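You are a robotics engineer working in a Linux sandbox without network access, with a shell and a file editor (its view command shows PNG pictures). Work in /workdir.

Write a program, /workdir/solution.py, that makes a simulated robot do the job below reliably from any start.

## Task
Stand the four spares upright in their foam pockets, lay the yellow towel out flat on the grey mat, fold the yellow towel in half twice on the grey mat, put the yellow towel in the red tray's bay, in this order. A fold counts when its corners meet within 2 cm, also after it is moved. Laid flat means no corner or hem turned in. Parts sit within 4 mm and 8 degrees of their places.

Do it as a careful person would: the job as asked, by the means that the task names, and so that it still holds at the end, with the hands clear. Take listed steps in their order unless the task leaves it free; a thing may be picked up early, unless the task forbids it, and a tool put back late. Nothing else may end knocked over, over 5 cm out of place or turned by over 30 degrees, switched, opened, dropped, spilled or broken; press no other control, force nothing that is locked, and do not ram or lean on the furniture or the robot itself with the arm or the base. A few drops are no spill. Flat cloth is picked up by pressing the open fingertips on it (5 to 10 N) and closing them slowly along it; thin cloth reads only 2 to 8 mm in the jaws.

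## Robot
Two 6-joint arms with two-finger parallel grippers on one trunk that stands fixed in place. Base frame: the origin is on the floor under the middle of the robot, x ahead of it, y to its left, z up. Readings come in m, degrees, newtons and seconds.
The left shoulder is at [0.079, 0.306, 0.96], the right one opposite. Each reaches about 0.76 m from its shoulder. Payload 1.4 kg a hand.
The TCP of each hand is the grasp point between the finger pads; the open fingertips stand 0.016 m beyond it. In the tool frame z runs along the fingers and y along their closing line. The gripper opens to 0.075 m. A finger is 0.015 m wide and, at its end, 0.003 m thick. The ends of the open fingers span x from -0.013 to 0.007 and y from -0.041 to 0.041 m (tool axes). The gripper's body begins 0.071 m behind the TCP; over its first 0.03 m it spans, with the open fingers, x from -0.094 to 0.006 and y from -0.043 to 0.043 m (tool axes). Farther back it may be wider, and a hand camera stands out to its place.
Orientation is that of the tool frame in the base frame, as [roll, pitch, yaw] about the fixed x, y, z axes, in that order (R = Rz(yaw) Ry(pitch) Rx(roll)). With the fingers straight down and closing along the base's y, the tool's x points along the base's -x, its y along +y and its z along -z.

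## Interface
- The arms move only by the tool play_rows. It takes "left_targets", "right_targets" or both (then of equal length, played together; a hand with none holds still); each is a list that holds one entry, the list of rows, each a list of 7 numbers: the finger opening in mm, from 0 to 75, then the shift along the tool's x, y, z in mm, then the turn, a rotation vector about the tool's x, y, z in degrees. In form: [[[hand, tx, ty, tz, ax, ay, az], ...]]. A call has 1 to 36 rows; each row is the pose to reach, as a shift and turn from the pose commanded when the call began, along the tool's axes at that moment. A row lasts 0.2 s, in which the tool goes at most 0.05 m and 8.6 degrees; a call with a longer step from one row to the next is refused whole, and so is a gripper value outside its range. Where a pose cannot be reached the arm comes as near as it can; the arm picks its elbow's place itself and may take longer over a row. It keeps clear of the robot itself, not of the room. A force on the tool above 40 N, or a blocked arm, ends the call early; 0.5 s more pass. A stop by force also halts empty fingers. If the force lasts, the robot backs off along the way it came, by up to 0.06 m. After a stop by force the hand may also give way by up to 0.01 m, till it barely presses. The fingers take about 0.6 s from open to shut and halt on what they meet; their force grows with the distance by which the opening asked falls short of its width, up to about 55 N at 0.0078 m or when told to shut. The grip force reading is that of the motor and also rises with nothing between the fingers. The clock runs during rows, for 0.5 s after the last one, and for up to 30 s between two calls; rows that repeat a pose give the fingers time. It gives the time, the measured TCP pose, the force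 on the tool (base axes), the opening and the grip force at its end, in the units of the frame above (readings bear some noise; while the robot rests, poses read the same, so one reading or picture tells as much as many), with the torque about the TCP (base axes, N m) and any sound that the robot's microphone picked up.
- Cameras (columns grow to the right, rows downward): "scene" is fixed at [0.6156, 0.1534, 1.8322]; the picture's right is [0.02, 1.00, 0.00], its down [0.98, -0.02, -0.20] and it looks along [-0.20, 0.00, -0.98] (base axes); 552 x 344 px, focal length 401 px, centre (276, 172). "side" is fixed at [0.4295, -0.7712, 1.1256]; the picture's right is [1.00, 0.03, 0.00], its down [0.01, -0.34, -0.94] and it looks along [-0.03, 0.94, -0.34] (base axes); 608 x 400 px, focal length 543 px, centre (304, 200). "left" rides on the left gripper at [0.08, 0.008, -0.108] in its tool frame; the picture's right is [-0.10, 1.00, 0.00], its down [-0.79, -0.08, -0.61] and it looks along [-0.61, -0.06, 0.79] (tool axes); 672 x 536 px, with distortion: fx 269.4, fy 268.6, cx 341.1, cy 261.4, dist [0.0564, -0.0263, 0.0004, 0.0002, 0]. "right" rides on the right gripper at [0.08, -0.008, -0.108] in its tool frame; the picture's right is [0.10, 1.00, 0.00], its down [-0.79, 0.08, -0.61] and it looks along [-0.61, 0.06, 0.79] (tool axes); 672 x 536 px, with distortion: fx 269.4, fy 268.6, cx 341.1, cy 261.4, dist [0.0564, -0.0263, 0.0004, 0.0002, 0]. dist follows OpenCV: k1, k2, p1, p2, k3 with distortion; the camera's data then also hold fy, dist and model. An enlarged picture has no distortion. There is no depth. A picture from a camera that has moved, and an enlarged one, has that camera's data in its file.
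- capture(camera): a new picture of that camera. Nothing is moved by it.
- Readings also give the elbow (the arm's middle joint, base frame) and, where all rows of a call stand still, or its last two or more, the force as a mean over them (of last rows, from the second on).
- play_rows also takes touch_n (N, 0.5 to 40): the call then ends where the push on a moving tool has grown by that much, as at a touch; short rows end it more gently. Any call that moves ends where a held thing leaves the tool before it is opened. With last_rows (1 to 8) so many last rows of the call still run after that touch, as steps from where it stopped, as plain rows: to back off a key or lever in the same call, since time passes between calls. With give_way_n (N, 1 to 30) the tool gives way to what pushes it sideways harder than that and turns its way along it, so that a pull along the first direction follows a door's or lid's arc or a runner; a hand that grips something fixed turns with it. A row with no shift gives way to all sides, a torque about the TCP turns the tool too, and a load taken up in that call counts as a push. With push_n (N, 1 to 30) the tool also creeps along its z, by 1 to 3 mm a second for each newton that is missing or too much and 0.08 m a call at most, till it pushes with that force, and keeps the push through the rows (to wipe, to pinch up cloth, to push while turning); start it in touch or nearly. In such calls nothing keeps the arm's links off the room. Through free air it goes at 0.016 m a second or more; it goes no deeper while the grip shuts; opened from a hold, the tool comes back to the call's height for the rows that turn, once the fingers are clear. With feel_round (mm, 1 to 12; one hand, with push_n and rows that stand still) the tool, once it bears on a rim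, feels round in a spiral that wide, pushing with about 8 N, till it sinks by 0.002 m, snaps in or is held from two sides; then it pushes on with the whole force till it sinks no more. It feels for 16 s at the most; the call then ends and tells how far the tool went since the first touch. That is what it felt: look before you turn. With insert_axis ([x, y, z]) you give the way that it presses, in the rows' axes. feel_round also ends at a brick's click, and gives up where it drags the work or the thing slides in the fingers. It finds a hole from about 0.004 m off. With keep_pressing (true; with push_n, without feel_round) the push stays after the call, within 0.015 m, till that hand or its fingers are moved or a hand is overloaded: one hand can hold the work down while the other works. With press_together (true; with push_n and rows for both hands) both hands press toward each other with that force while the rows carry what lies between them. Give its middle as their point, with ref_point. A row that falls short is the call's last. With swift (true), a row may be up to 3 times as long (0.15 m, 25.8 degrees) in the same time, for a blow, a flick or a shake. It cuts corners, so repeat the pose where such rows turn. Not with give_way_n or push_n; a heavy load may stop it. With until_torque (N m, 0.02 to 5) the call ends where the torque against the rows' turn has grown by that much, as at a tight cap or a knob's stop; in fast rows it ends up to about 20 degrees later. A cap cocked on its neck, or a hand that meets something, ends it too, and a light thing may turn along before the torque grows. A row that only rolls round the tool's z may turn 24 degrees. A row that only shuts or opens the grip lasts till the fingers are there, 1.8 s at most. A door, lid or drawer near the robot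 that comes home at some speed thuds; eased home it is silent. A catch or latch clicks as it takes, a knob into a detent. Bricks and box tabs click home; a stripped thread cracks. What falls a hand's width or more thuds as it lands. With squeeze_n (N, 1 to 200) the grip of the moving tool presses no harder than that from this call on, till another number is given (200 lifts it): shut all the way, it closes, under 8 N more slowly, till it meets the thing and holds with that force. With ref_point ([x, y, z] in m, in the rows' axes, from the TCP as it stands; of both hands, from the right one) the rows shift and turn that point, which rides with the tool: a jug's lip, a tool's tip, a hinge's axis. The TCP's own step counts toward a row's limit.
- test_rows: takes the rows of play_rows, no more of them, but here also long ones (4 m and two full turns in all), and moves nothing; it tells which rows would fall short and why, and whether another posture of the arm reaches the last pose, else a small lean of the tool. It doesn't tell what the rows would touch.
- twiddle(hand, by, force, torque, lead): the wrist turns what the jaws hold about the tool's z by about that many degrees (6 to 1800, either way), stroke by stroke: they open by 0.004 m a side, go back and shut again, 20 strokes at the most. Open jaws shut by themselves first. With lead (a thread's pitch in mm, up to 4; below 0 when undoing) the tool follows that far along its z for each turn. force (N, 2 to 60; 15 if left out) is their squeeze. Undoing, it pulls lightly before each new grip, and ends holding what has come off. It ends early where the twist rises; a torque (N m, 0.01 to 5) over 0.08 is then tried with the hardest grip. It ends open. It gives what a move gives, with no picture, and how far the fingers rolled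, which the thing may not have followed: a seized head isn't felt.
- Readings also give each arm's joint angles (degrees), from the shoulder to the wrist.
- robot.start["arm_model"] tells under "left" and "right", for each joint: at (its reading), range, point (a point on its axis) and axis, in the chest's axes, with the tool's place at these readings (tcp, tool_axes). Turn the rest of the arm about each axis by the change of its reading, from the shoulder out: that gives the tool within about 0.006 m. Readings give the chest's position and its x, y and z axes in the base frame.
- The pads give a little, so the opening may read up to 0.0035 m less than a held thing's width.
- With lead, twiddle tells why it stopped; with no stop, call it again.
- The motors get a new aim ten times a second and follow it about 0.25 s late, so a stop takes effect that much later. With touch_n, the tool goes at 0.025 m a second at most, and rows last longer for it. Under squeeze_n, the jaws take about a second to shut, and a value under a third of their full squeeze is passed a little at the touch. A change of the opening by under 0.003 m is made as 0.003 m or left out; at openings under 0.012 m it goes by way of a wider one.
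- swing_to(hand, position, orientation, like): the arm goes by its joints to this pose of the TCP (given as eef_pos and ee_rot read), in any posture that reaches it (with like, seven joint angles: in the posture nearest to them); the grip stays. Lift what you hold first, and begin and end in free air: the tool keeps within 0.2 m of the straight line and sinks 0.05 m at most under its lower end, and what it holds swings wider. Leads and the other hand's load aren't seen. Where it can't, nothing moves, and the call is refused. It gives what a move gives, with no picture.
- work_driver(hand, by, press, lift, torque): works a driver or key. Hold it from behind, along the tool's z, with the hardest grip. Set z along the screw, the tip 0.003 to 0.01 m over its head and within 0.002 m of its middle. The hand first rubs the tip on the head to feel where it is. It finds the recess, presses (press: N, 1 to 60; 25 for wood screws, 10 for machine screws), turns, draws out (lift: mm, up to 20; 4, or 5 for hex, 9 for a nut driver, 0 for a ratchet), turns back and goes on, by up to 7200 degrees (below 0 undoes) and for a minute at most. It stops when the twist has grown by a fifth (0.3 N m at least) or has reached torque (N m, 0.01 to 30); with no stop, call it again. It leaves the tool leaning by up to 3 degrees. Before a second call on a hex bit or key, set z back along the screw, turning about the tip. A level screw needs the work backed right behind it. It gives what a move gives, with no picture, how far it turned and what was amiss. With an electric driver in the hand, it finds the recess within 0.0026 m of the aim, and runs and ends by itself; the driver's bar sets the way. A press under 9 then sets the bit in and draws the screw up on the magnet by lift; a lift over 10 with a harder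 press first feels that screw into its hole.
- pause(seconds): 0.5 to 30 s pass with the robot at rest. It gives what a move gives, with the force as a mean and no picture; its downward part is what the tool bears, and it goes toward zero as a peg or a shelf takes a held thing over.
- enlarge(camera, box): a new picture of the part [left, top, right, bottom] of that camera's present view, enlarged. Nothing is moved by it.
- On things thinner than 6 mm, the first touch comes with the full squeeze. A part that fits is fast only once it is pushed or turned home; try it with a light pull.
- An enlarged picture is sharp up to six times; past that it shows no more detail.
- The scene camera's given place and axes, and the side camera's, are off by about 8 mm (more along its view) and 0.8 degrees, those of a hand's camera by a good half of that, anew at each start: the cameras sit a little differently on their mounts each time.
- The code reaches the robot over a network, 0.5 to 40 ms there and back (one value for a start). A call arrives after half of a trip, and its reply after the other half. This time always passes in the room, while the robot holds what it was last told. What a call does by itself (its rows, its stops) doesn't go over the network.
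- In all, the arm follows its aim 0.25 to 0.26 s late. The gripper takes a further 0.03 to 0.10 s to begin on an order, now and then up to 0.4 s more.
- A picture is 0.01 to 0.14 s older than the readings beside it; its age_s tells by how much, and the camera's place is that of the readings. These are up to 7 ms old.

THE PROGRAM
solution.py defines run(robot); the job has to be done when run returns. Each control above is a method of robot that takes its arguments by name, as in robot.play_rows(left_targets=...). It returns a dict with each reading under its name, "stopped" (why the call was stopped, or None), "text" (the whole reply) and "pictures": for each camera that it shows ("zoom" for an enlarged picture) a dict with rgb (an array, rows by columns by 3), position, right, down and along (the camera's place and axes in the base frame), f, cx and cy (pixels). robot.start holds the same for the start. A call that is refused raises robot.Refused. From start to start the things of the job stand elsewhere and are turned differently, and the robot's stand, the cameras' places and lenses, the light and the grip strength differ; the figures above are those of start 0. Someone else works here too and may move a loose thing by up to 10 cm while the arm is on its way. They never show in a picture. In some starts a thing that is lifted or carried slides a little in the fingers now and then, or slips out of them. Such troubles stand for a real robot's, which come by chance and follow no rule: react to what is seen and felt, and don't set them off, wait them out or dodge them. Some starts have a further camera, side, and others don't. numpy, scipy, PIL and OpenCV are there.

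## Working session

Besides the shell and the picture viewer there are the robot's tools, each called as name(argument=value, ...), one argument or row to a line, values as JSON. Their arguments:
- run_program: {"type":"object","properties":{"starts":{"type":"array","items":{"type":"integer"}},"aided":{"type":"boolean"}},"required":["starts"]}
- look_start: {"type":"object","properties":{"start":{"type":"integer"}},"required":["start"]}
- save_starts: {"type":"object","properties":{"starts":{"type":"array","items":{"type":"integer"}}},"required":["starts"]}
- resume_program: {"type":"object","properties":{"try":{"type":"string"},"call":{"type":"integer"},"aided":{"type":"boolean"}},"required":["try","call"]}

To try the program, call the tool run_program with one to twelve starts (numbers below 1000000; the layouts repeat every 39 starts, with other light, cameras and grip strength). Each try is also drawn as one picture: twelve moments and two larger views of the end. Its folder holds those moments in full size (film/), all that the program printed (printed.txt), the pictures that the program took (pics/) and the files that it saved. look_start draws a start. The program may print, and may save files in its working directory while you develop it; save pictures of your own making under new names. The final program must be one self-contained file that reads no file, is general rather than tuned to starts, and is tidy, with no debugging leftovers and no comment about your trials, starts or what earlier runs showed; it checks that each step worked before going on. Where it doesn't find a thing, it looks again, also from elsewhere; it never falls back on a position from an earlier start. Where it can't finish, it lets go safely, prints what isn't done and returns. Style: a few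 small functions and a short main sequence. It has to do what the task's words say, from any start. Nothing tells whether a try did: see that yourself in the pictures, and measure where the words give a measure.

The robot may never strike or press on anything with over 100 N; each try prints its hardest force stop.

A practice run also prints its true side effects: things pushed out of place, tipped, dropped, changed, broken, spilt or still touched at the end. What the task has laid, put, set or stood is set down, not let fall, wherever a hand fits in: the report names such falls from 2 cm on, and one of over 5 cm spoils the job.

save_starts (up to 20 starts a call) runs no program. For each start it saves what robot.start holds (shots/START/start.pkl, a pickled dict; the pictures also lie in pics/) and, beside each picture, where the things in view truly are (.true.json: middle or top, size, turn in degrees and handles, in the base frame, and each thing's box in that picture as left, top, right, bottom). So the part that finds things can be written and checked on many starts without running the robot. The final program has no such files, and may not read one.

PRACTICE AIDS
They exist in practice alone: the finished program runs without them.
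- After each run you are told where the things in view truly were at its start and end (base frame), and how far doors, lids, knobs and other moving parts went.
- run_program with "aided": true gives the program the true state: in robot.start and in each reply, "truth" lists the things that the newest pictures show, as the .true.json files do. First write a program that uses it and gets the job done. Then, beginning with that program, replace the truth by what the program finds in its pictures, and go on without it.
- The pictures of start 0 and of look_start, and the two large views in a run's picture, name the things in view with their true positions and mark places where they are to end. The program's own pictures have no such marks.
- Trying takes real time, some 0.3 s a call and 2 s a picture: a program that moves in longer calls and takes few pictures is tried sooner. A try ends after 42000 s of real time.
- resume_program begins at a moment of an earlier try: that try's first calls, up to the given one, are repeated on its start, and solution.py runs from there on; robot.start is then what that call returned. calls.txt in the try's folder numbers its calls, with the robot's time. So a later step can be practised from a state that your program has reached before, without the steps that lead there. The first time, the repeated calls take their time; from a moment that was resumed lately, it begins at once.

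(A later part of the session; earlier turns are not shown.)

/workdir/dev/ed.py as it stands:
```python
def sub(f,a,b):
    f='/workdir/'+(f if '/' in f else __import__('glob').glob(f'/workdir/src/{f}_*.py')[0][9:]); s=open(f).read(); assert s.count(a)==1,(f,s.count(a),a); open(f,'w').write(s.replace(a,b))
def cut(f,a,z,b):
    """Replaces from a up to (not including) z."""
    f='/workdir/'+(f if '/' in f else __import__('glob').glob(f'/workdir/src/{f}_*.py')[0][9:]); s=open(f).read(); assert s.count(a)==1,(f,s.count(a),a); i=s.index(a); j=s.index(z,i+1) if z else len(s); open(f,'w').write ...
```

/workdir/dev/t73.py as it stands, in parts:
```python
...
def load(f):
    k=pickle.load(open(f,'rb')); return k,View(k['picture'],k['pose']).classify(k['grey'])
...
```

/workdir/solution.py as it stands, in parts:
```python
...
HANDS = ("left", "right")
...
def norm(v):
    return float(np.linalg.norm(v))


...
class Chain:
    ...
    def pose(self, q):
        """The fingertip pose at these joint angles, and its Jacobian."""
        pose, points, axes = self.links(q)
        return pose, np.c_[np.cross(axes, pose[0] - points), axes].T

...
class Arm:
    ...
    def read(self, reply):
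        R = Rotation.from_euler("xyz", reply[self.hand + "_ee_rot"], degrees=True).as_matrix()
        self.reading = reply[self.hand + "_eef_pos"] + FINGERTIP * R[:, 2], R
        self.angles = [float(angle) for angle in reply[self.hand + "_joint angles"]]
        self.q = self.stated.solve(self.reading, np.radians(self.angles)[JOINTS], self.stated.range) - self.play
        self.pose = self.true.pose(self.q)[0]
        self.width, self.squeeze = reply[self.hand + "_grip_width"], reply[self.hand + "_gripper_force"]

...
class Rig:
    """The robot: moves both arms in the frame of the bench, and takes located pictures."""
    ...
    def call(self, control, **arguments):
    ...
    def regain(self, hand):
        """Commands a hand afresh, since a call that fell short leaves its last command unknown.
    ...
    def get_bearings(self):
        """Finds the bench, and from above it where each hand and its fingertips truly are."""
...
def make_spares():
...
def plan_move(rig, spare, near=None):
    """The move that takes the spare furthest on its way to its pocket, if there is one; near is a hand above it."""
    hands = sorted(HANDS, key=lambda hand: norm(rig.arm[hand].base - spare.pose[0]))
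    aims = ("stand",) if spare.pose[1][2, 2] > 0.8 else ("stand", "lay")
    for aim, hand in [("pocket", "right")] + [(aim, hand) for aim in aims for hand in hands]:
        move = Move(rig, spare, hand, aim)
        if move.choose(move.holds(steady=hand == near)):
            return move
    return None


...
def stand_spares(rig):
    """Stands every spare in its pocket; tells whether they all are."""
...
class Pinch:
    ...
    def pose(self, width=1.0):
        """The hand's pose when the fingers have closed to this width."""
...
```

```bash
cd /workdir && cp solution.py dev/solution_037_tidy.py && rm -rf dev/src_037 && cp -r src dev/src_037 && head -64 runs/036_start254/calls.txt | cut -c1-150; grep -n -i "resum" dev/*.py | head; grep -n "class Arm" -A32 src/c_arm.py; ls runs | tail -20
```

```text
1 3.7 s play_rows
2 3.7 s capture
3 9.0 s play_rows
4 9.0 s capture
5 9.1 s capture
6 11.6 s play_rows
7 11.6 s capture
8 11.7 s capture
9 13.5 s play_rows
10 13.5 s capture
11 13.6 s capture
12 17.8 s play_rows
13 17.9 s enlarge
14 18.0 s enlarge
15 18.2 s enlarge
16 18.7 s enlarge
17 19.0 s enlarge
18 19.6 s enlarge
19 19.9 s enlarge
20 20.6 s enlarge
21 20.9 s enlarge
22 21.5 s enlarge
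23 28.1 s play_rows
24 28.1 s capture
25 28.2 s enlarge
26 30.9 s play_rows
27 32.8 s play_rows
28 34.2 s play_rows
29 34.2 s capture
30 34.3 s enlarge
31 39.4 s play_rows
32 39.4 s capture
33 39.5 s enlarge
34 40.9 s play_rows
35 41.6 s play_rows
36 43.2 s play_rows
37 43.2 s capture
38 43.3 s enlarge
39 51.0 s play_rows
40 56.6 s play_rows
41 56.6 s capture
42 56.7 s enlarge
43 58.9 s play_rows
44 61.0 s play_rows
45 62.4 s play_rows
46 62.4 s capture
47 62.5 s enlarge
48 68.0 s play_rows
49 68.0 s capture
50 68.1 s enlarge
51 73.3 s play_rows
52 73.4 s capture
53 73.5 s enlarge
54 74.5 s play_rows
55 76.0 s play_rows
56 79.6 s play_rows
57 83.5 s play_rows
58 83.6 s capture
59 83.7 s enlarge
60 86.6 s play_rows
61 88.1 s play_rows
62 89.5 s play_rows
63 89.5 s capture
64 89.6 s enlarge
dev/aid.py:39:    """A rig for a resumed try, from the n-th kept view of that run."""
67:class Arm:
68-    """One arm: its readings, what it was last told, and what its camera has shown of its errors."""
69-
70-    def __init__(self, start, hand):
71-        self.start, self.hand = start, hand
72-        self.stated = self.true = Chain(start, hand)
73-        self.base = self.stated.points[0]
74-        # Errors of the six joints, of the base's pose and of the camera's mount.
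75-        self.error = np.zeros(18)
76-        self.doubt = spread([0.015] + [0.035] * 5, [0.015, 0.015, 0.004], [0.004, 0.004, 0.012],
77-                            [0.005] * 3, [0.006] * 3)
78-        self.play, self.strain, self.sag = np.zeros(6), np.zeros(6), np.radians([0, -0.22, -0.25, 0, 0, 0])
79-        self.read(start)
80-        self.command, self.aim, self.q_seen = self.reading, self.pose, self.q
81-        self.opening, self.grey, self.stuck, self.blocked = 0.075, None, False, []
82-        self.leftmost = 0.52  # how far the joints may go toward the wall, until the bench has been seen
83-
84-    def read(self, reply):
85-        R = Rotation.from_euler("xyz", reply[self.hand + "_ee_rot"], degrees=True).as_matrix()
86-        self.reading = reply[self.hand + "_eef_pos"] + FINGERTIP * R[:, 2], R
87-        self.angles = [float(angle) for angle in reply[self.hand + "_joint angles"]]
88-        self.q = self.stated.solve(self.reading, np.radians(self.angles)[JOINTS], self.stated.range) - self.play
89-        self.pose = self.true.pose(self.q)[0]
90-        self.width, self.squeeze = reply[self.hand + "_grip_width"], reply[self.hand + "_gripper_force"]
91-        self.force = np.array(reply[self.hand + "_force"])  #dbg
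92-
93-    def off_the_wall(self, q):
94-        """These joint angles, or others that shift the hand far enough to keep its wrist and camera off the wall."""
95-        (p, R), points, _ = self.true.links(q)
96-        excess = max(points[:, 1].max(), (p + R @ CAMERA)[1] - 0.01) - self.leftmost
97-        return self.true.solve((p - excess * Y, R), q, self.true.safe) if excess > 0 else q
98-
99-    def reaches(self, goal, slant=0.02):
035_start206
035_start208
035_start209
035_start213
035_start215
035_start221
035_start226
035_start38
036_start234
036_start238
036_start242
036_start246
036_start247
036_start250
036_start254
036_start258
036_start262
036_start265
036_start266
036_start270
```

```bash
cd /workdir && sed -n 30,70p dev/aid.py; sed -n 140,215p runs/036_start254/calls.txt | awk '{print $1,$2,$4}' | tr '\n' ';'; echo; tail -1 runs/036_start254/calls.txt; ls runs/036_start254/film; cat dev/build.py; grep -n "class Chain" -A22 src/c_arm.py
```

```text
        else: line+='NOT FOUND'
        if t and 'grey mat' in rig.truth:
            c=to_bench(rig,t['centre']); line+=f" | true tilt {t['tilt']} foot {t['foot_top_z'][0]}"
            line+=f" err {((s.pose[0]+s.pose[1][:,2]*(.003 if s.name=='capacitor' else 0)-c)*1000).round(1)}" if s.pose else f" at {c}"
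        note('SPARE',line)
def trial_report(move,foam,toe,way,before,n):
    s,a=move.spare,move.arm; off,R=compose(inverse(s.seat(foam)),s.pose); w=move.target[1]@unit(toe); t=getattr(move.rig,'truth',{}).get(TN[s.name],{})
    note('TRIAL',s.name.split()[-1],'ok' if s.is_sunk(foam) else 'BAD',f"true {t.get('foot_top_z',[0])[0]} {t.get('tilt')} sq {s.squeeze} dirtool {np.degrees(bearing(a.pose[1].T@w)):.0f} dirout {np.degrees((bearing(w)-bearing(a.pose[0]-a.base)+np.pi)%(2*np.pi)-np.pi):.0f} n {n} dz {1000*(a.pose[0]-way[-1][0])[2]:.1f} off {(off*1000).round(1)} tilt {np.degrees(tilt(R[:,2])):.1f} yaw {np.degrees(np.arcsin(R[0,1])):.1f} slip {np.degrees(norm(angle_of(before[1].T@move.grasp[1])[:2])):.1f}")
def revive(robot,run,n):
    """A rig for a resumed try, from the n-th kept view of that run."""
    k=pickle.load(open(glob.glob(f'/workdir/runs/{run}/v{n:03d}_*.pkl')[0],'rb')); now=robot.start; r=copy.copy(robot)
    class R:
        start=pickle.load(open(f"/workdir/shots/{run.split('start')[1]}/start.pkl",'rb'))
        def __getattr__(s,name): return getattr(robot,name)
    rig=Rig(R()); B=rig.bench=Bench.__new__(Bench); B.eye=k['bench']['eye']; rig.kept=n; rig.truth=k['truth']; rig.t=k['t']
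    for name in ('mat','tray','board'): setattr(B,name,Rect(*k['bench'][name]))
    v=View(rig.scene,B.eye); B.grey=v.find_grey(B.mat.centre,0.42)
    for h,a in rig.arm.items():
        a.error=k['arms'][h]['error']; a.true=Chain(a.start,h,a.error[:12]); a.doubt=spread([.005]*6,[.002]*3,[.002]*3,[.0005]*3,[.002]*3)
    rig.call('pause',seconds=0.5)
    for h,a in rig.arm.items():
        p,Rm=a.command=raised(a.reading,0.005); a.opening=a.width
        rig.call('swing_to',hand=h,position=(p-FINGERTIP*Rm[:,2]).tolist(),like=a.angles,orientation=Rotation.from_matrix(Rm).as_euler('xyz',degrees=True).tolist()); a.aim=a.pose; a.q_seen=a.q
    rig.terrain=Terrain(B,rig.spares); return rig
VARIANTS=[]
def inspect(rig,last,outline):
    t=getattr(rig,'truth',{}).get('yellow towel')
    if t and last in (fold_away,fold_across,turn_bundle,stow):
        C=to_bench(rig,t['own_corners']); D=[norm((a-b)[:2]) for a,b in itertools.combinations(C,2)]
        note('SPREAD',last.__name__,rig.kept,[round(1000*d) for d in sorted(D)][:2 if max(D)>.15 else 6],{k:P[k] for k in (VARIANTS[0] if VARIANTS else ())})
    if last is fold_away and VARIANTS: VARIANTS.append(VARIANTS.pop(0)); P.update(VARIANTS[0])
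def measured(rig,corner,layers,seen,points):
    t=getattr(rig,'truth',{}).get('yellow towel'); true=None
    if t:
        C=sorted(to_bench(rig,t['own_corners']),key=lambda p:norm(p-corner))[:layers]; true=round(1000*max(norm((a-b)[:2]) for a in C for b in C))
    note('MISFIT',rig.kept,layers,'true',true,'seen',round(1000*seen),'with covered',round(1000*max(norm((p-q)[:2]) for p in points for q in points)),rel(rig,np.array(points)))
140 213.9 enlarge;141 220.5 play_rows;142 225.5 play_rows;143 225.6 capture;144 225.6 enlarge;145 228.0 play_rows;146 229.5 play_rows;147 230.9 play_rows;148 230.9 capture;149 231.0 enlarge;150 234.4 play_rows;151 235.3 play_rows;152 236.9 play_rows;153 240.7 play_rows;154 240.7 enlarge;155 240.8 enlarge;156 241.0 enlarge;157 241.3 enlarge;158 242.0 enlarge;159 242.2 enlarge;160 242.5 enlarge;161 243.3 enlarge;162 247.8 play_rows;163 247.9 capture;164 247.9 enlarge;165 252.8 play_rows;166 252.8 capture;167 252.9 enlarge;168 259.0 play_rows;169 259.0 enlarge;170 259.1 enlarge;171 259.3 enlarge;172 265.8 play_rows;173 265.8 capture;174 265.9 enlarge;175 272.7 play_rows;176 278.1 play_rows;177 278.1 capture;178 278.2 enlarge;179 284.0 play_rows;180 284.0 enlarge;181 284.1 enlarge;182 284.3 enlarge;183 284.9 enlarge;184 285.3 enlarge;185 286.1 enlarge;186 286.4 enlarge;187 286.8 enlarge;188 290.7 play_rows;189 290.7 capture;190 290.8 enlarge;191 293.6 play_rows;192 295.9 play_rows;193 297.3 play_rows;194 298.2 play_rows;195 299.8 play_rows;196 302.5 play_rows;197 302.5 enlarge;198 302.6 enlarge;199 302.8 enlarge;200 303.1 enlarge;201 303.6 enlarge;202 303.9 enlarge;203 304.1 enlarge;204 304.9 enlarge;205 305.1 enlarge;206 305.4 enlarge;207 305.9 enlarge;208 310.0 play_rows;209 310.0 capture;210 310.1 enlarge;211 312.8 play_rows;212 314.9 play_rows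;213 316.3 play_rows;214 317.2 play_rows;215 318.8 play_rows;
257 360.3 s play_rows
00_0s.png
01_18s.png
02_39s.png
03_62s.png
04_80s.png
05_107s.png
06_140s.png
07_170s.png
08_210s.png
09_259s.png
10_310s.png
11_360s.png
import glob, sys, re, ast
mode = sys.argv[1]; out = sys.argv[2] if len(sys.argv) > 2 else '/workdir/solution.py'
text = ''.join(open(f).read() for f in sorted(glob.glob('/workdir/src/[a-z]_*.py')))
tidy = ''.join(l for l in text.splitlines(True) if not l.rstrip().endswith('#dbg'))
ast.parse(tidy)
for i, l in enumerate(tidy.splitlines(), 1):
    if len(l) > 120: print('LONG', i, len(l), l.strip()[:70])
for w in ('note(', 'glance(', 'tell(', 'truth', 'pickle', 'open('):
    if w in tidy: print('LEFTOVER', w)
open(out, 'w').write(tidy if mode == 'tidy' else text + open('/workdir/dev/dbg_helpers.py').read())
print(mode, len(tidy.splitlines()), 'tidy lines ->', out)
12:class Chain:
13-    """The kinematics of one arm, up to the middle between its fingertips."""
14-
15-    def __init__(self, start, hand, error=np.zeros(12)):
16-        model, chest = start["arm_model"][hand], np.array(start["chest position"])
17-        points, axes = np.array(model["point"])[JOINTS] + chest, np.array(model["axis"])[JOINTS]
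18-        tool = Rotation.from_matrix(np.transpose(model["tool_axes"])).as_matrix()
19-        self.home = np.radians(model["at"])[JOINTS] - error[:6]
20-        self.range = np.radians(model["range"])[JOINTS].T
21-        # An arm that is truly bent further than it reads cannot stretch its elbow and wrist as far.
22-        bent, margins = np.clip(error[1:4].sum(), 0, 0.14), np.radians([[1, 1, 20, 1, 1, 1], [4, 4, 30, 4, 4, 4]])
23-        margins[:, 2] = 2 * np.arccos(np.cos(margins[:, 2] / 2) - 0.37 * bent)
24-        self.safe, self.easy = (self.range + [m, -m[0] - 2 * bent * np.eye(6)[3]] for m in margins)
25-        self.tip = shifted((model["tcp"] + chest + FINGERTIP * tool[:, 2], tool), error[6:], points[0])
26-        self.points = np.array([shifted((p, tool), error[6:], points[0])[0] for p in points])
27-        self.axes = np.array([turn(error[9:]) @ unit(a) for a in axes])
28-
29-    def links(self, q):
30-        """The fingertip pose at these joint angles, and the places and axes of the joints."""
31-        R, t, points, axes = np.eye(3), np.zeros(3), [], []
32-        for point, axis, angle in zip(self.points, self.axes, q - self.home):
33-            points.append(R @ point + t)
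34-            axes.append(R @ axis)
```

View /workdir/runs/036_start254/film.png

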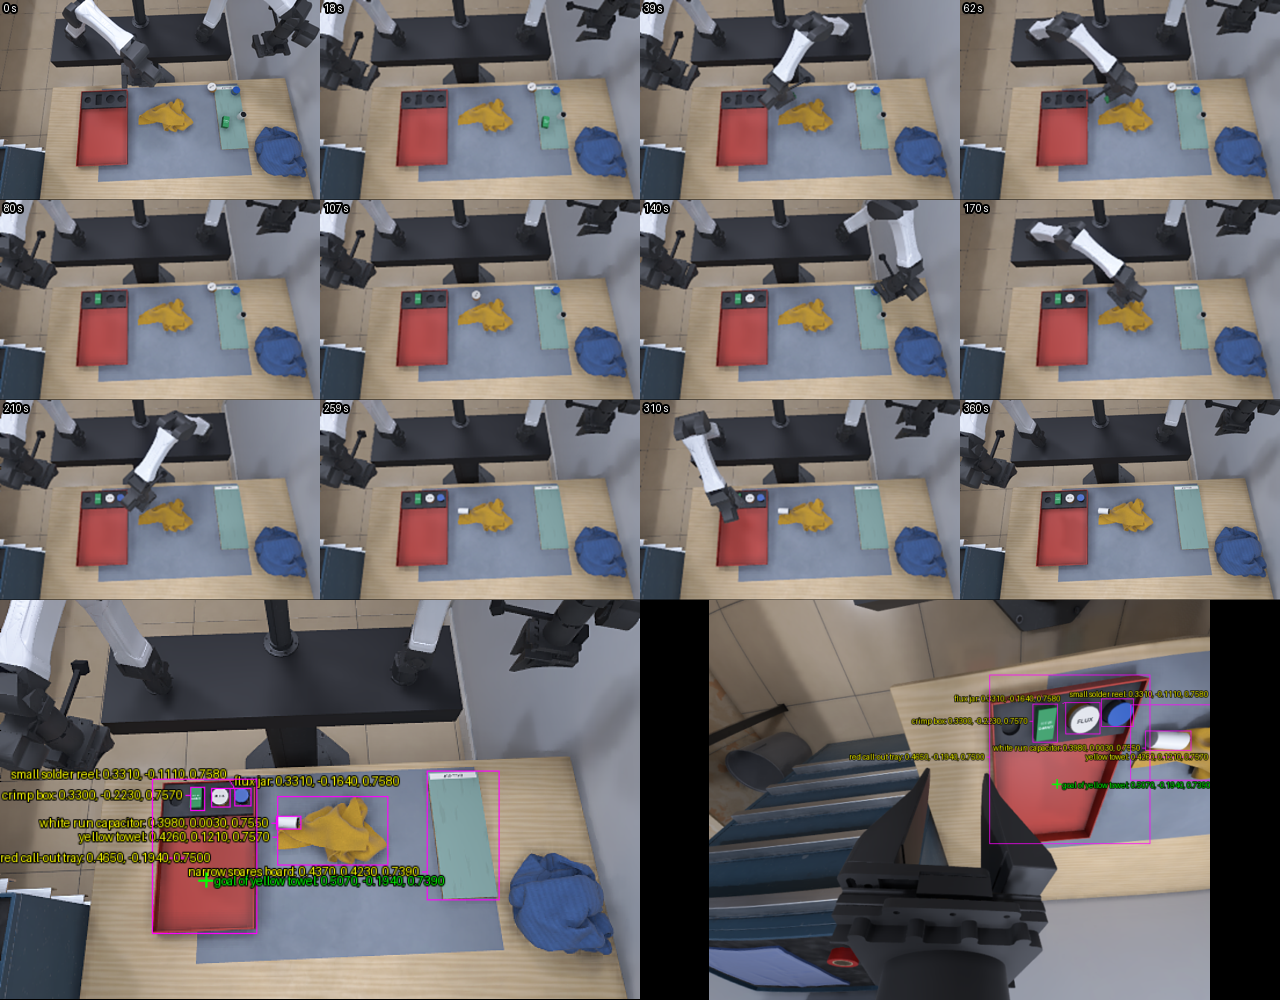

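save_starts(
  starts=[254],
)

```text
shots/254: start.pkl, pics/000_scene.true.json, pics/000_right.true.json, pics/000_left.true.json, pics/000_side.true.json
```

```bash
cd /workdir && cat dev/dbg_helpers.py; sed -n 1,29p dev/aid.py; grep -n "SETBACKS =" -B4 -A2 src/*.py; sed -n 246,260p src/c_arm.py; ls -d runs/* | grep -v "^runs/0[0-9][0-9]_start" | head
```

```text
# ---------------------------------------------------------------- logging during development
def to_bench(rig,P):
    M=np.array(rig.truth['grey mat']['top']); return rig.bench.mat.centre+(np.array(P)-M)@rig.bench.mat.axes.T
def report(rig,o):
    b=o.box(); s=f"box {(b.size*1000).round()} at {((b.centre-rig.bench.mat.centre)[:2]*1000).round()} yaw {np.degrees(b.yaw):.1f} area {o.area/np.prod(TOWEL_SIZE):.3f}"
    t=getattr(rig,'truth',{}).get('yellow towel')
    if t:
        C=to_bench(rig,t['own_corners']); s+=f" TRUE {np.round((C-rig.bench.mat.centre)*1000).astype(int).tolist()} open {t['lies_open']} d01,12,23,30,02,13={[round(1000*norm((C[i]-C[j])[:2])) for i,j in ((0,1),(1,2),(2,3),(3,0),(0,2),(1,3))]}"
    note('TOWEL',rig.kept,rig.t,s)
def rel(rig,p): return np.round((p-rig.bench.mat.centre)*1000).astype(int).tolist()
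def glance(rig,tag):
    if not hasattr(rig,'truth'): return
    rig.call('enlarge',camera='scene',box=[0,0,*rig.scene['rgb'].shape[1::-1]])
    t=rig.truth.get('yellow towel')
    if t: note('GLANCE',tag,rig.t,rel(rig,to_bench(rig,t['own_corners'])),{h:(rel(rig,a.pose[0]),a.width) for h,a in rig.arm.items() if a.opening==0})
TN={'crimp box':'crimp box','flux jar':'flux jar','solder reel':'small solder reel','capacitor':'white run capacitor'}
def tell(rig,tag,spare=None):
    for s in [spare] if spare else rig.spares:
        t=getattr(rig,'truth',{}).get(TN[s.name]); line=f"{tag} {s.name} t={rig.t} "
        if s.pose: line+=f"at {s.pose[0].round(3)} tilt {np.degrees(tilt(s.pose[1][:,2])):.1f} seat {((s.pose[0]-s.seat(rig.bench.foam.pose)[0])*1000).round(1)} {s.seated}"
        else: line+='NOT FOUND'
        if t and 'grey mat' in rig.truth:
            c=to_bench(rig,t['centre']); line+=f" | true tilt {t['tilt']} foot {t['foot_top_z'][0]}"
            line+=f" err {((s.pose[0]+s.pose[1][:,2]*(.003 if s.name=='capacitor' else 0)-c)*1000).round(1)}" if s.pose else f" at {c}"
        note('SPARE',line)
def trial_report(move,foam,toe,way,before,n):
    s,a=move.spare,move.arm; off,R=compose(inverse(s.seat(foam)),s.pose); w=move.target[1]@unit(toe); t=getattr(move.rig,'truth',{}).get(TN[s.name],{})
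    note('TRIAL',s.name.split()[-1],'ok' if s.is_sunk(foam) else 'BAD',f"true {t.get('foot_top_z',[0])[0]} {t.get('tilt')} sq {s.squeeze} dirtool {np.degrees(bearing(a.pose[1].T@w)):.0f} dirout {np.degrees((bearing(w)-bearing(a.pose[0]-a.base)+np.pi)%(2*np.pi)-np.pi):.0f} n {n} dz {1000*(a.pose[0]-way[-1][0])[2]:.1f} off {(off*1000).round(1)} tilt {np.degrees(tilt(R[:,2])):.1f} yaw {np.degrees(np.arcsin(R[0,1])):.1f} slip {np.degrees(norm(angle_of(before[1].T@move.grasp[1])[:2])):.1f}")
def inspect(rig,last,outline):
    t=getattr(rig,'truth',{}).get('yellow towel')
    if t and last in (fold_away,fold_across,turn_bundle,stow):
        C=to_bench(rig,t['own_corners']); D=[norm((a-b)[:2]) for a,b in itertools.combinations(C,2)]
        note('SPREAD',last.__name__,rig.kept,[round(1000*d) for d in sorted(D)][:2 if max(D)>.15 else 6],{})
def measured(rig,corner,layers,seen,points):
    t=getattr(rig,'truth',{}).get('yellow towel'); true=None
    if t:
        C=sorted(to_bench(rig,t['own_corners']),key=lambda p:norm(p-corner))[:layers]; true=round(1000*max(norm((a-b)[:2]) for a in C for b in C))
    note('MISFIT',rig.kept,layers,'true',true,'seen',round(1000*seen),'with covered',round(1000*max(norm((p-q)[:2]) for p in points for q in points)),rel(rig,np.array(points)))
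LOOKS=False
def which(robot):
    import glob,json
    p=robot.start['pictures']; f=p.get('scene',p.get('zoom'))['position']
    for d in glob.glob('/workdir/shots/*/pics/000_scene.json'):
        if np.allclose(json.load(open(d))['position'],f,atol=1e-4): return int(d.split('/')[3])
def to_bench(rig,P):
    M=np.array(rig.truth['grey mat']['top']); return rig.bench.mat.centre+(np.array(P)-M)@rig.bench.mat.axes.T
def report(rig,o):
    b=o.box(); s=f"box {(b.size*1000).round()} at {((b.centre-rig.bench.mat.centre)[:2]*1000).round()} yaw {np.degrees(b.yaw):.1f} area {o.area/np.prod(TOWEL_SIZE):.3f}"
    t=getattr(rig,'truth',{}).get('yellow towel')
    if t:
        C=to_bench(rig,t['own_corners']); s+=f" TRUE {np.round((C-rig.bench.mat.centre)*1000).astype(int).tolist()} open {t['lies_open']} d01,12,23,30,02,13={[round(1000*norm((C[i]-C[j])[:2])) for i,j in ((0,1),(1,2),(2,3),(3,0),(0,2),(1,3))]}"
    note('TOWEL',rig.kept,rig.t,s)
def rel(rig,p): return np.round((p-rig.bench.mat.centre)*1000).astype(int).tolist()
def glance(rig,tag):
    rig.call('enlarge',camera='scene',box=[0,0,*rig.scene['rgb'].shape[1::-1]])
    t=getattr(rig,'truth',{}).get('yellow towel')
    if t: note('GLANCE',tag,rig.t,rel(rig,to_bench(rig,t['own_corners'])),{h:(rel(rig,a.pose[0]),a.width) for h,a in rig.arm.items() if a.opening==0})
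def true_part(rig,name):
    t=rig.truth[name]; return to_bench(rig,t['centre']),t
LIMIT=600; TRIALS=4; MIN_TRIALS=1; RNG=np.random.default_rng(); P=dict(gap=.007,press=7.0,push=3.0,scoop=.44,loose=.001,tab1={'left':.0195,'right':.0155},shear=.006,short1={'left':-.002,'right':.0115},away=((.004,.007),(.008,.016),(.016,.035),(.016,.06)),wide=.03,tolerance=.016,reach1=.235,arch1=((.2,.5),(.5,.48),(.78,.3),(.93,.15)),lean1=.5,end1=.011,
  inset2=.062,tab2=.030,short2=.015,aside2=0.005,reach2=.33,arch2=((.2,.3),(.5,.5),(.75,.38),(.93,.14)),lean2=.95,end2=.019,
  inset3=.028,tab3=.040,undo=.005,lean3=.78,goal3=0.008,lifting=((.2,.36),(.45,.8),(.55,1.38)),laying=((.95,1.38),(.95,1.05),(.85,.88),(.5,.58),(.1,.24),(0,.12)),pat=.024,patn=4.0,under=.012,excess=.022,fill=.86)
TN={'crimp box':'crimp box','flux jar':'flux jar','solder reel':'small solder reel','capacitor':'white run capacitor'}
def tell(rig,tag,spare=None):
    for s in [spare] if spare else rig.spares:
        t=getattr(rig,'truth',{}).get(TN[s.name]); line=f"{tag} {s.name} t={rig.t} "
        if s.pose: line+=f"at {s.pose[0].round(3)} tilt {np.degrees(tilt(s.pose[1][:,2])):.1f} seat {((s.pose[0]-s.seat(rig.bench.foam.pose)[0])*1000).round(1)} {s.seated}"
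src/a_base.py-35-class Trouble(Exception):
src/a_base.py-36-    """A step could not be done."""
src/a_base.py-37-
src/a_base.py-38-
src/a_base.py:39:SETBACKS = Trouble, ValueError, IndexError, cv2.error  # all but the first come of pictures that show too little
src/a_base.py-40-
src/a_base.py-41-
        """Commands a hand afresh, since a call that fell short leaves its last command unknown.

        If the hand cannot stay where it is, it goes a little up, and outward or to its own side."""
        arm = self.arm[hand]
        (p, R), arm.command, arm.strain = arm.reading, arm.reading, np.zeros(6)
        angles = Rotation.from_matrix(R).as_euler("xyz", degrees=True).tolist()
        outward = unit(unit(at_height(p - arm.base, 0)) + X)
        for shift in (0.004 * Z, 0.03 * Z + 0.02 * outward, 0.03 * Z + 0.04 * SIDE[hand] * Y)[arm.stuck:]:
            with contextlib.suppress(Trouble):
                self.call("swing_to", hand=hand, position=(p + shift - FINGERTIP * R[:, 2]).tolist(),
                          orientation=angles, like=arm.angles)
                arm.command = p + shift, R
                note("   regained", shift)  #dbg
                break
```

```bash
cd /workdir && cp dev/solution_037_tidy.py solution.py && cat >> solution.py <<'EOF'


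class Enough(BaseException):
    pass


def run(robot):
    import pickle, time
    began = time.time()

    class Capped:
        start = pickle.load(open("/workdir/shots/254/start.pkl", "rb"))
        Refused = robot.Refused

        def __getattr__(self, name):
            if rig_box and (rig_box[0].t > 335 or time.time() - began > 420):
                raise Enough
            return getattr(robot, name)

    def logged(name):
        inner = globals()[name]

        def outer(*a, **k):
            result = inner(*a, **k)
            s = rig_box[0].spares[[x.name for x in rig_box[0].spares].index("capacitor")]
            print(name, rig_box[0].t, round(time.time() - began), (result.hand, result.aim) if isinstance(result, Move) else result,
                  s.pose and (s.pose[0].round(3), s.pose[1][:, 2].round(2)), flush=True)
            return result
        globals()[name] = outer

    rig_box = []
    for name in ("plan_move", "pick_up", "set_down", "insert"):
        logged(name)
    rig = Rig(Capped())
    rig_box.append(rig)
    try:
        rig.call("pause", seconds=0.5)
        for hand, arm in rig.arm.items():
            rig.regain(hand)
            arm.aim, arm.q_seen = arm.pose, arm.q
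        rig.get_bearings()
        for spare in rig.spares:
            spare.seated = spare.name != "capacitor"
        print("stand", stand_spares(rig), rig.t)
    except Enough:
        print("capped", rig.t)
EOF
python - <<'EOF'
import pickle,solution as s
print([x.name for x in s.make_spares()])
st=pickle.load(open('/workdir/shots/254/start.pkl','rb'))
class Rb:
    Refused=KeyError; start={}
    def pause(self,**k): return {**st,'t':400,'stopped':None}
s.run(Rb())
EOF
```

```text
['crimp box', 'flux jar', 'solder reel', 'capacitor']
capped 400
```

resume_program(
  try="036_start254",
  call=153,
)

```text
start 254: the program ran to its end; ended at 338 s after 50 calls; force stops 0; side effects: none; picture: runs/038_start254/film.png
truly, at the start (base frame, m): small solder reel middle [0.315, 0.46, 0.761], turned 175.0 degrees; flux jar middle [0.292, 0.346, 0.758], turned -64.0 degrees; crimp box middle [0.471, 0.388, 0.76], turned 76.0 degrees; white run capacitor middle [0.445, 0.467, 0.772], turned -54.0 degrees; yellow towel middle [0.426, 0.121, 0.758], its own corners [[0.442, 0.208, 0.738], [0.499, 0.115, 0.739], [0.462, -0.029, 0.738], [0.478, 0.184, 0.765]], 26% lying open; grey mat top [0.49, 0.135, 0.735], turned -90.0 degrees; red tray's bay top [0.507, -0.195, 0.739], turned -90.0 degrees; red call-out tray middle [0.465, -0.195, 0.75], turned -90.0 degrees; narrow spares board middle [0.437, 0.423, 0.739], turned -90.0 degrees
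truly, at the end (base frame, m): small solder reel middle [0.331, -0.111, 0.758], turned 83.0 degrees; flux jar middle [0.331, -0.164, 0.758], turned 92.0 degrees; crimp box middle [0.33, -0.223, 0.757], turned -90.0 degrees; white run capacitor middle [0.398, 0.003, 0.755], turned -165.0 degrees; yellow towel middle [0.426, 0.121, 0.757], its own corners [[0.442, 0.208, 0.738], [0.499, 0.115, 0.739], [0.461, -0.029, 0.738], [0.478, 0.184, 0.765]], 26% lying open; grey mat top [0.49, 0.135, 0.735], turned -90.0 degrees; red tray's bay top [0.507, -0.194, 0.739], turned -90.0 degrees; red call-out tray middle [0.465, -0.194, 0.75], turned -90.0 degrees; narrow spares board middle [0.437, 0.423, 0.739], turned -90.0 degrees
plan_move 259.2 93 None (array([ 0.383, -0.   ,  0.751]), array([-0.08, -0.99,  0.08]))
plan_move 266.7 116 None (array([0.385, 0.005, 0.752]), array([-0.18, -0.98, -0.07]))
plan_move 266.7 117 ('right', 'stand') (array([0.385, 0.005, 0.752]), array([-0.18, -0.98, -0.07]))
plan_move 273.8 144 ('left', 'lay') (array([0.381, 0.008, 0.75 ]), array([0.15, 0.99, 0.  ]))
plan_move 289.4 203 ('right', 'lay') (array([ 0.384, -0.002,  0.75 ]), array([ 0.17,  0.99, -0.01]))
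plan_move 305.5 274 ('left', 'lay') (array([0.384, 0.009, 0.75 ]), array([0.14, 0.99, 0.  ]))
Trying again: the capacitor is not where it was seen
plan_move 312.7 307 None (array([ 0.383, -0.001,  0.751]), array([-0.1 , -0.99,  0.03]))
plan_move 317.7 329 None (array([0.384, 0.004, 0.753]), array([-0.16, -0.98, -0.15]))
plan_move 317.7 330 ('right', 'stand') (array([0.384, 0.004, 0.753]), array([-0.16, -0.98, -0.15]))
plan_move 324.9 359 ('left', 'lay') (array([0.382, 0.018, 0.752]), array([0.11, 0.99, 0.07]))
capped 338.0
```

```bash
cd /workdir && sed -n '/^class Enough/,$p' solution.py > /tmp/tail.py && python - <<'EOF'
exec(open('dev/ed.py').read())
sub('f','''    """The move that takes the spare furthest on its way to its pocket, if there is one; near is a hand above it."""
    hands = sorted(HANDS, key=lambda hand: norm(rig.arm[hand].base - spare.pose[0]))
''','''    """The move that takes the spare furthest on its way to its pocket, if there is one.

    Near is a hand that is already above it, which goes first unless the other one is clearly closer."""
    hands = sorted(HANDS, key=lambda hand: norm(rig.arm[hand].base - spare.pose[0]) - 0.05 * (hand == near))
''')
t=open('/tmp/tail.py').read()
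t=t.replace("import pickle, time","import pickle, time, os").replace("rig_box[0].t > 335 or time.time() - began > 420","rig_box[0].t > 365 or time.time() - began > 480 or os.path.exists('/workdir/STOP')")
open('/tmp/tail.py','w').write(t)
EOF
python dev/build.py tidy dev/solution_039_tidy.py && cp dev/solution_039_tidy.py solution.py && printf '\n\n' >> solution.py && cat /tmp/tail.py >> solution.py && python -c "import solution" && rm -f STOP && (nohup sh -c 'sleep 600; touch /workdir/STOP' >/dev/null 2>&1 &)
```

```text
tidy 2169 tidy lines -> dev/solution_039_tidy.py
```

resume_program(
  try="036_start254",
  call=153,
)

```text
start 254: the program ran to its end; ended at 341 s after 70 calls; force stops 0; side effects: co can is still touched; picture: runs/039_start254/film.png
truly, at the start (base frame, m): small solder reel middle [0.315, 0.46, 0.761], turned 175.0 degrees; flux jar middle [0.292, 0.346, 0.758], turned -64.0 degrees; crimp box middle [0.471, 0.388, 0.76], turned 76.0 degrees; white run capacitor middle [0.445, 0.467, 0.772], turned -54.0 degrees; yellow towel middle [0.426, 0.121, 0.758], its own corners [[0.442, 0.208, 0.738], [0.499, 0.115, 0.739], [0.462, -0.029, 0.738], [0.478, 0.184, 0.765]], 26% lying open; grey mat top [0.49, 0.135, 0.735], turned -90.0 degrees; red tray's bay top [0.507, -0.195, 0.739], turned -90.0 degrees; red call-out tray middle [0.465, -0.195, 0.75], turned -90.0 degrees; narrow spares board middle [0.437, 0.423, 0.739], turned -90.0 degrees
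truly, at the end (base frame, m): small solder reel middle [0.331, -0.111, 0.758], turned 83.0 degrees; flux jar middle [0.331, -0.164, 0.758], turned 92.0 degrees; crimp box middle [0.33, -0.223, 0.757], turned -90.0 degrees; white run capacitor middle [0.326, 0.057, 0.783], turned -123.0 degrees; yellow towel middle [0.426, 0.121, 0.757], its own corners [[0.442, 0.208, 0.738], [0.499, 0.115, 0.739], [0.457, -0.03, 0.738], [0.478, 0.184, 0.765]], 26% lying open; grey mat top [0.49, 0.135, 0.735], turned -90.0 degrees; red tray's bay top [0.507, -0.194, 0.739], turned -90.0 degrees; red call-out tray middle [0.465, -0.194, 0.75], turned -90.0 degrees; narrow spares board middle [0.437, 0.423, 0.739], turned -90.0 degrees
plan_move 259.0 89 None (array([ 0.383, -0.001,  0.752]), array([-0.11, -0.99, -0.01]))
plan_move 266.3 109 None (array([0.383, 0.004, 0.758]), array([0.09, 0.93, 0.35]))
plan_move 266.3 110 ('left', 'stand') (array([0.383, 0.004, 0.758]), array([0.09, 0.93, 0.35]))
plan_move 280.7 168 ('left', 'lay') (array([ 0.383, -0.005,  0.75 ]), array([ 0.16,  0.99, -0.02]))
plan_move 286.6 196 ('left', 'lay') (array([ 0.385, -0.001,  0.75 ]), array([ 0.17,  0.99, -0.  ]))
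pick_up 293.7 249 None (array([0.387, 0.003, 0.768]), array([0.18, 0.98, 0.02]))
set_down 301.3 295 None (array([0.325, 0.013, 0.75 ]), array([-0.75,  0.66,  0.01]))
plan_move 301.3 295 ('left', 'stand') (array([0.325, 0.013, 0.75 ]), array([-0.75,  0.66,  0.01]))
plan_move 306.4 315 ('left', 'stand') (array([0.326, 0.013, 0.75 ]), array([-0.75,  0.66, -0.01]))
pick_up 311.9 344 None (array([0.326, 0.013, 0.771]), array([-0.74,  0.68, -0.01]))
set_down 321.1 401 None (array([0.313, 0.065, 0.76 ]), array([0.  , 0.01, 1.  ]))
plan_move 321.1 401 ('right', 'pocket') (array([0.313, 0.065, 0.76 ]), array([0.  , 0.01, 1.  ]))
plan_move 335.8 451 ('right', 'pocket') (array([0.313, 0.065, 0.76 ]), array([0.01, 0.  , 1.  ]))
capped 341.2
```

```bash
cd /workdir && pkill -f "sleep 600"; rm -f STOP; python dev/build.py tidy && cmp solution.py dev/solution_039_tidy.py && python dev/names.py solution.py; python -c "import solution; print('imports', solution.run)"; grep -n -i -E "dbg|pickle|Enough|truth|/workdir|open\(|trial" solution.py; awk 'length>120' solution.py | wc -l; diff dev/solution_036_tidy.py solution.py; tail -18 solution.py
```

```text
tidy 2169 tidy lines -> /workdir/solution.py
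unused globals ['run']
unused attributes []
imports <function run at 0x7fd4f51e9940>
451:        """These joint angles, or others that shift the hand far enough to keep its wrist and camera off the wall."""
0
27c27
< PATIENCE = 1200  # seconds after which the towel is not begun anew
---
> PATIENCE = 2400  # seconds after which the towel is not begun anew
755a756
>         self.firm = self.tops.copy()
770a772,775
>     def flatten(self, point):
>         """Leaves out the cloth round a point, since fingers can press it aside."""
>         self.tops = np.where(np.linalg.norm((self.grid - point)[..., :2], axis=-1) < 0.06, self.firm, self.tops)
> 
1146,1147c1151,1154
<     """The move that takes the spare furthest on its way to its pocket, if there is one; near is a hand above it."""
<     hands = sorted(HANDS, key=lambda hand: norm(rig.arm[hand].base - spare.pose[0]))
---
>     """The move that takes the spare furthest on its way to its pocket, if there is one.
> 
>     Near is a hand that is already above it, which goes first unless the other one is clearly closer."""
>     hands = sorted(HANDS, key=lambda hand: norm(rig.arm[hand].base - spare.pose[0]) - 0.05 * (hand == near))
1269a1277,1279
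>             rig.terrain.flatten(spare.pose[0])
>             move = plan_move(rig, spare, near=hand)
>         if not move:
1732,1734c1742,1744
<     """Lowers whatever part of the towel is still held onto the middle of the mat, and lets go."""
<     holding = [hand for hand in HANDS if holds_cloth(rig.arm[hand])]
<     for hand in holding[:1]:
---
>     """Lowers what is still held onto the mat, and lets go; shut fingers that read empty may yet hold a hem."""
>     shut = [hand for hand in HANDS if rig.arm[hand].opening == 0]
>     for hand in sorted(shut, key=lambda h: not holds_cloth(rig.arm[h]))[:1]:
2009c2019
<     goal = at_height(end(1), TABLE) - 0.016 * left + 0.003 * ahead
---
>     goal = at_height(end(1), TABLE) - 0.0175 * left + 0.003 * ahead
2056,2057c2066,2067
< def misfit(rig, box, signs, layers, covered):
<     """How far apart the layers' corners lie at a corner of the towel's box, the covered ones included."""
---
> def layer_corners(rig, box, signs, layers):
>     """The layers' corners that show at a corner of the towel's box, the top one first."""
2060c2070,2075
<     points = stacked_corners(rig.overview(corner + 0.03 * (a + b), 0.08), corner, a, b, layers)
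---
>     return stacked_corners(rig.overview(corner + 0.03 * (a + b), 0.08), corner, a, b, layers)
> 
> 
> def misfit(rig, box, signs, layers, covered):
>     """How far apart the layers' corners lie at a corner of the towel's box, the covered ones included."""
>     points, corner = layer_corners(rig, box, signs, layers), box.point(*box.size * signs / 2)
2064a2080,2085
> def slack(rig, box):
>     """How far the bundle's top corner lies back; stowing draws it outward by about a centimetre."""
>     top, *outer = layer_corners(rig, box, loose_corners(box)[0], 4)
>     return max((top - point) @ box.axes[:, 0] for point in outer)
> 
> 
2079a2101,2102
>     if rig.bench.table.outside(outline.points).min() > 0:
>         raise Trouble("the towel is not on the table")
2085c2108,2111
<             return stow if outline.box().size[0] > outline.box().size[1] else turn_bundle
---
>             if outline.box().size[0] < outline.box().size[1]:
>                 return turn_bundle
>             if rig.t > PATIENCE or slack(rig, outline.box()) > 0.012 - 0.002 * steps.count(fold_across):
>                 return stow
2103c2129
<     for _ in range(30):
---
>     for _ in range(50):
        rig.park()


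def run(robot):
    rig, spares_stand, towel_stowed = Rig(robot), False, False
    try:
        rig.get_bearings()
        spares_stand = stand_spares(rig)
        towel_stowed = spares_stand and put_towel_away(rig)
        spares_stand = spares_stand and stand_spares(rig)
    except SETBACKS as trouble:
        print("Giving up:", trouble)
    finally:
        clear_hands(rig)
    if not spares_stand:
        print("Not done: not all four spares stand in their pockets.")
    if not towel_stowed:
        print("Not done: the towel does not lie folded in the bay.")
```

View /workdir/runs/039_start254/film.png

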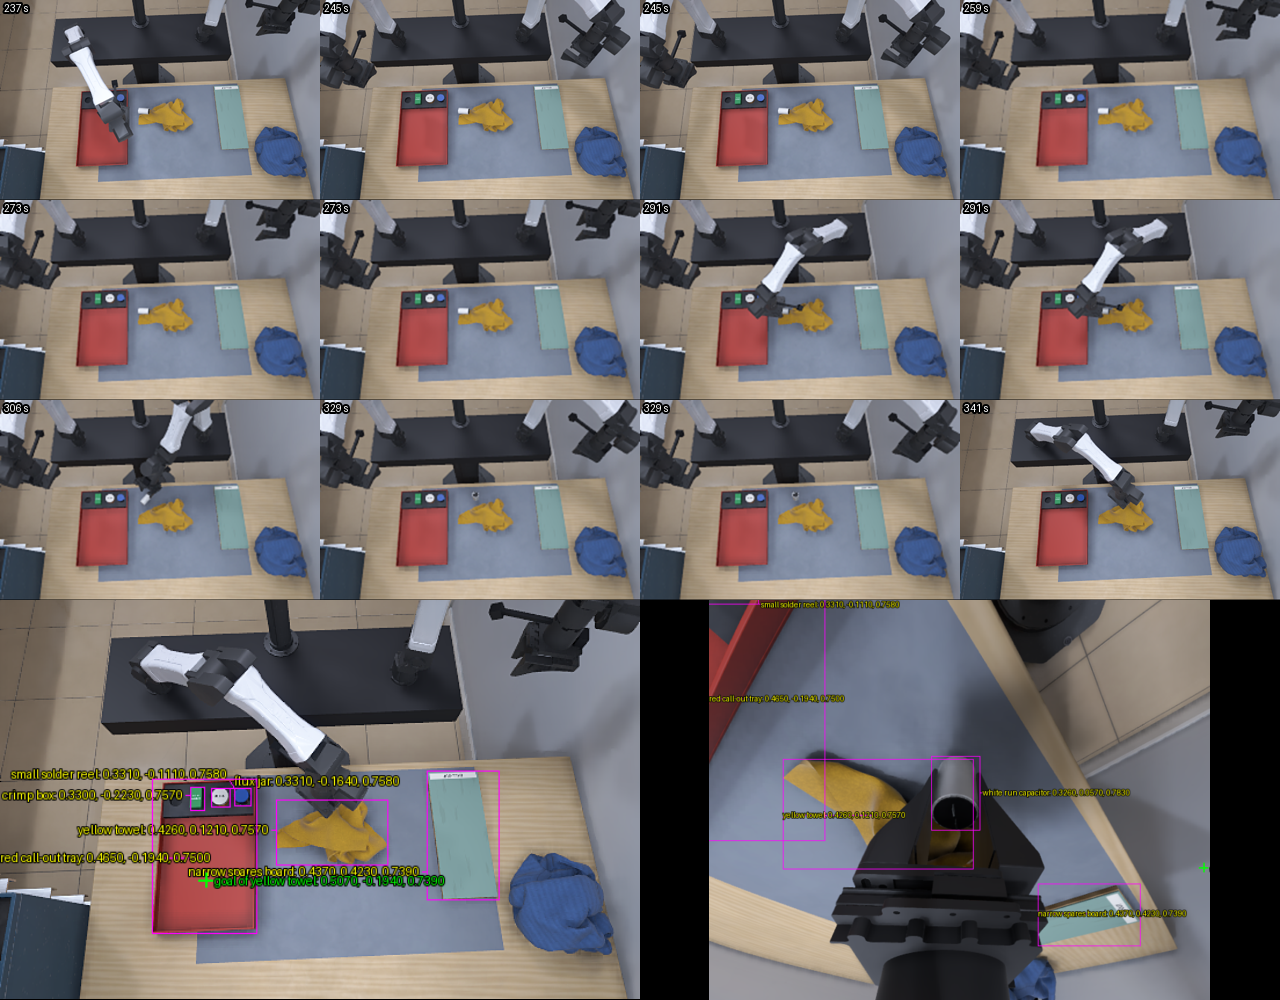

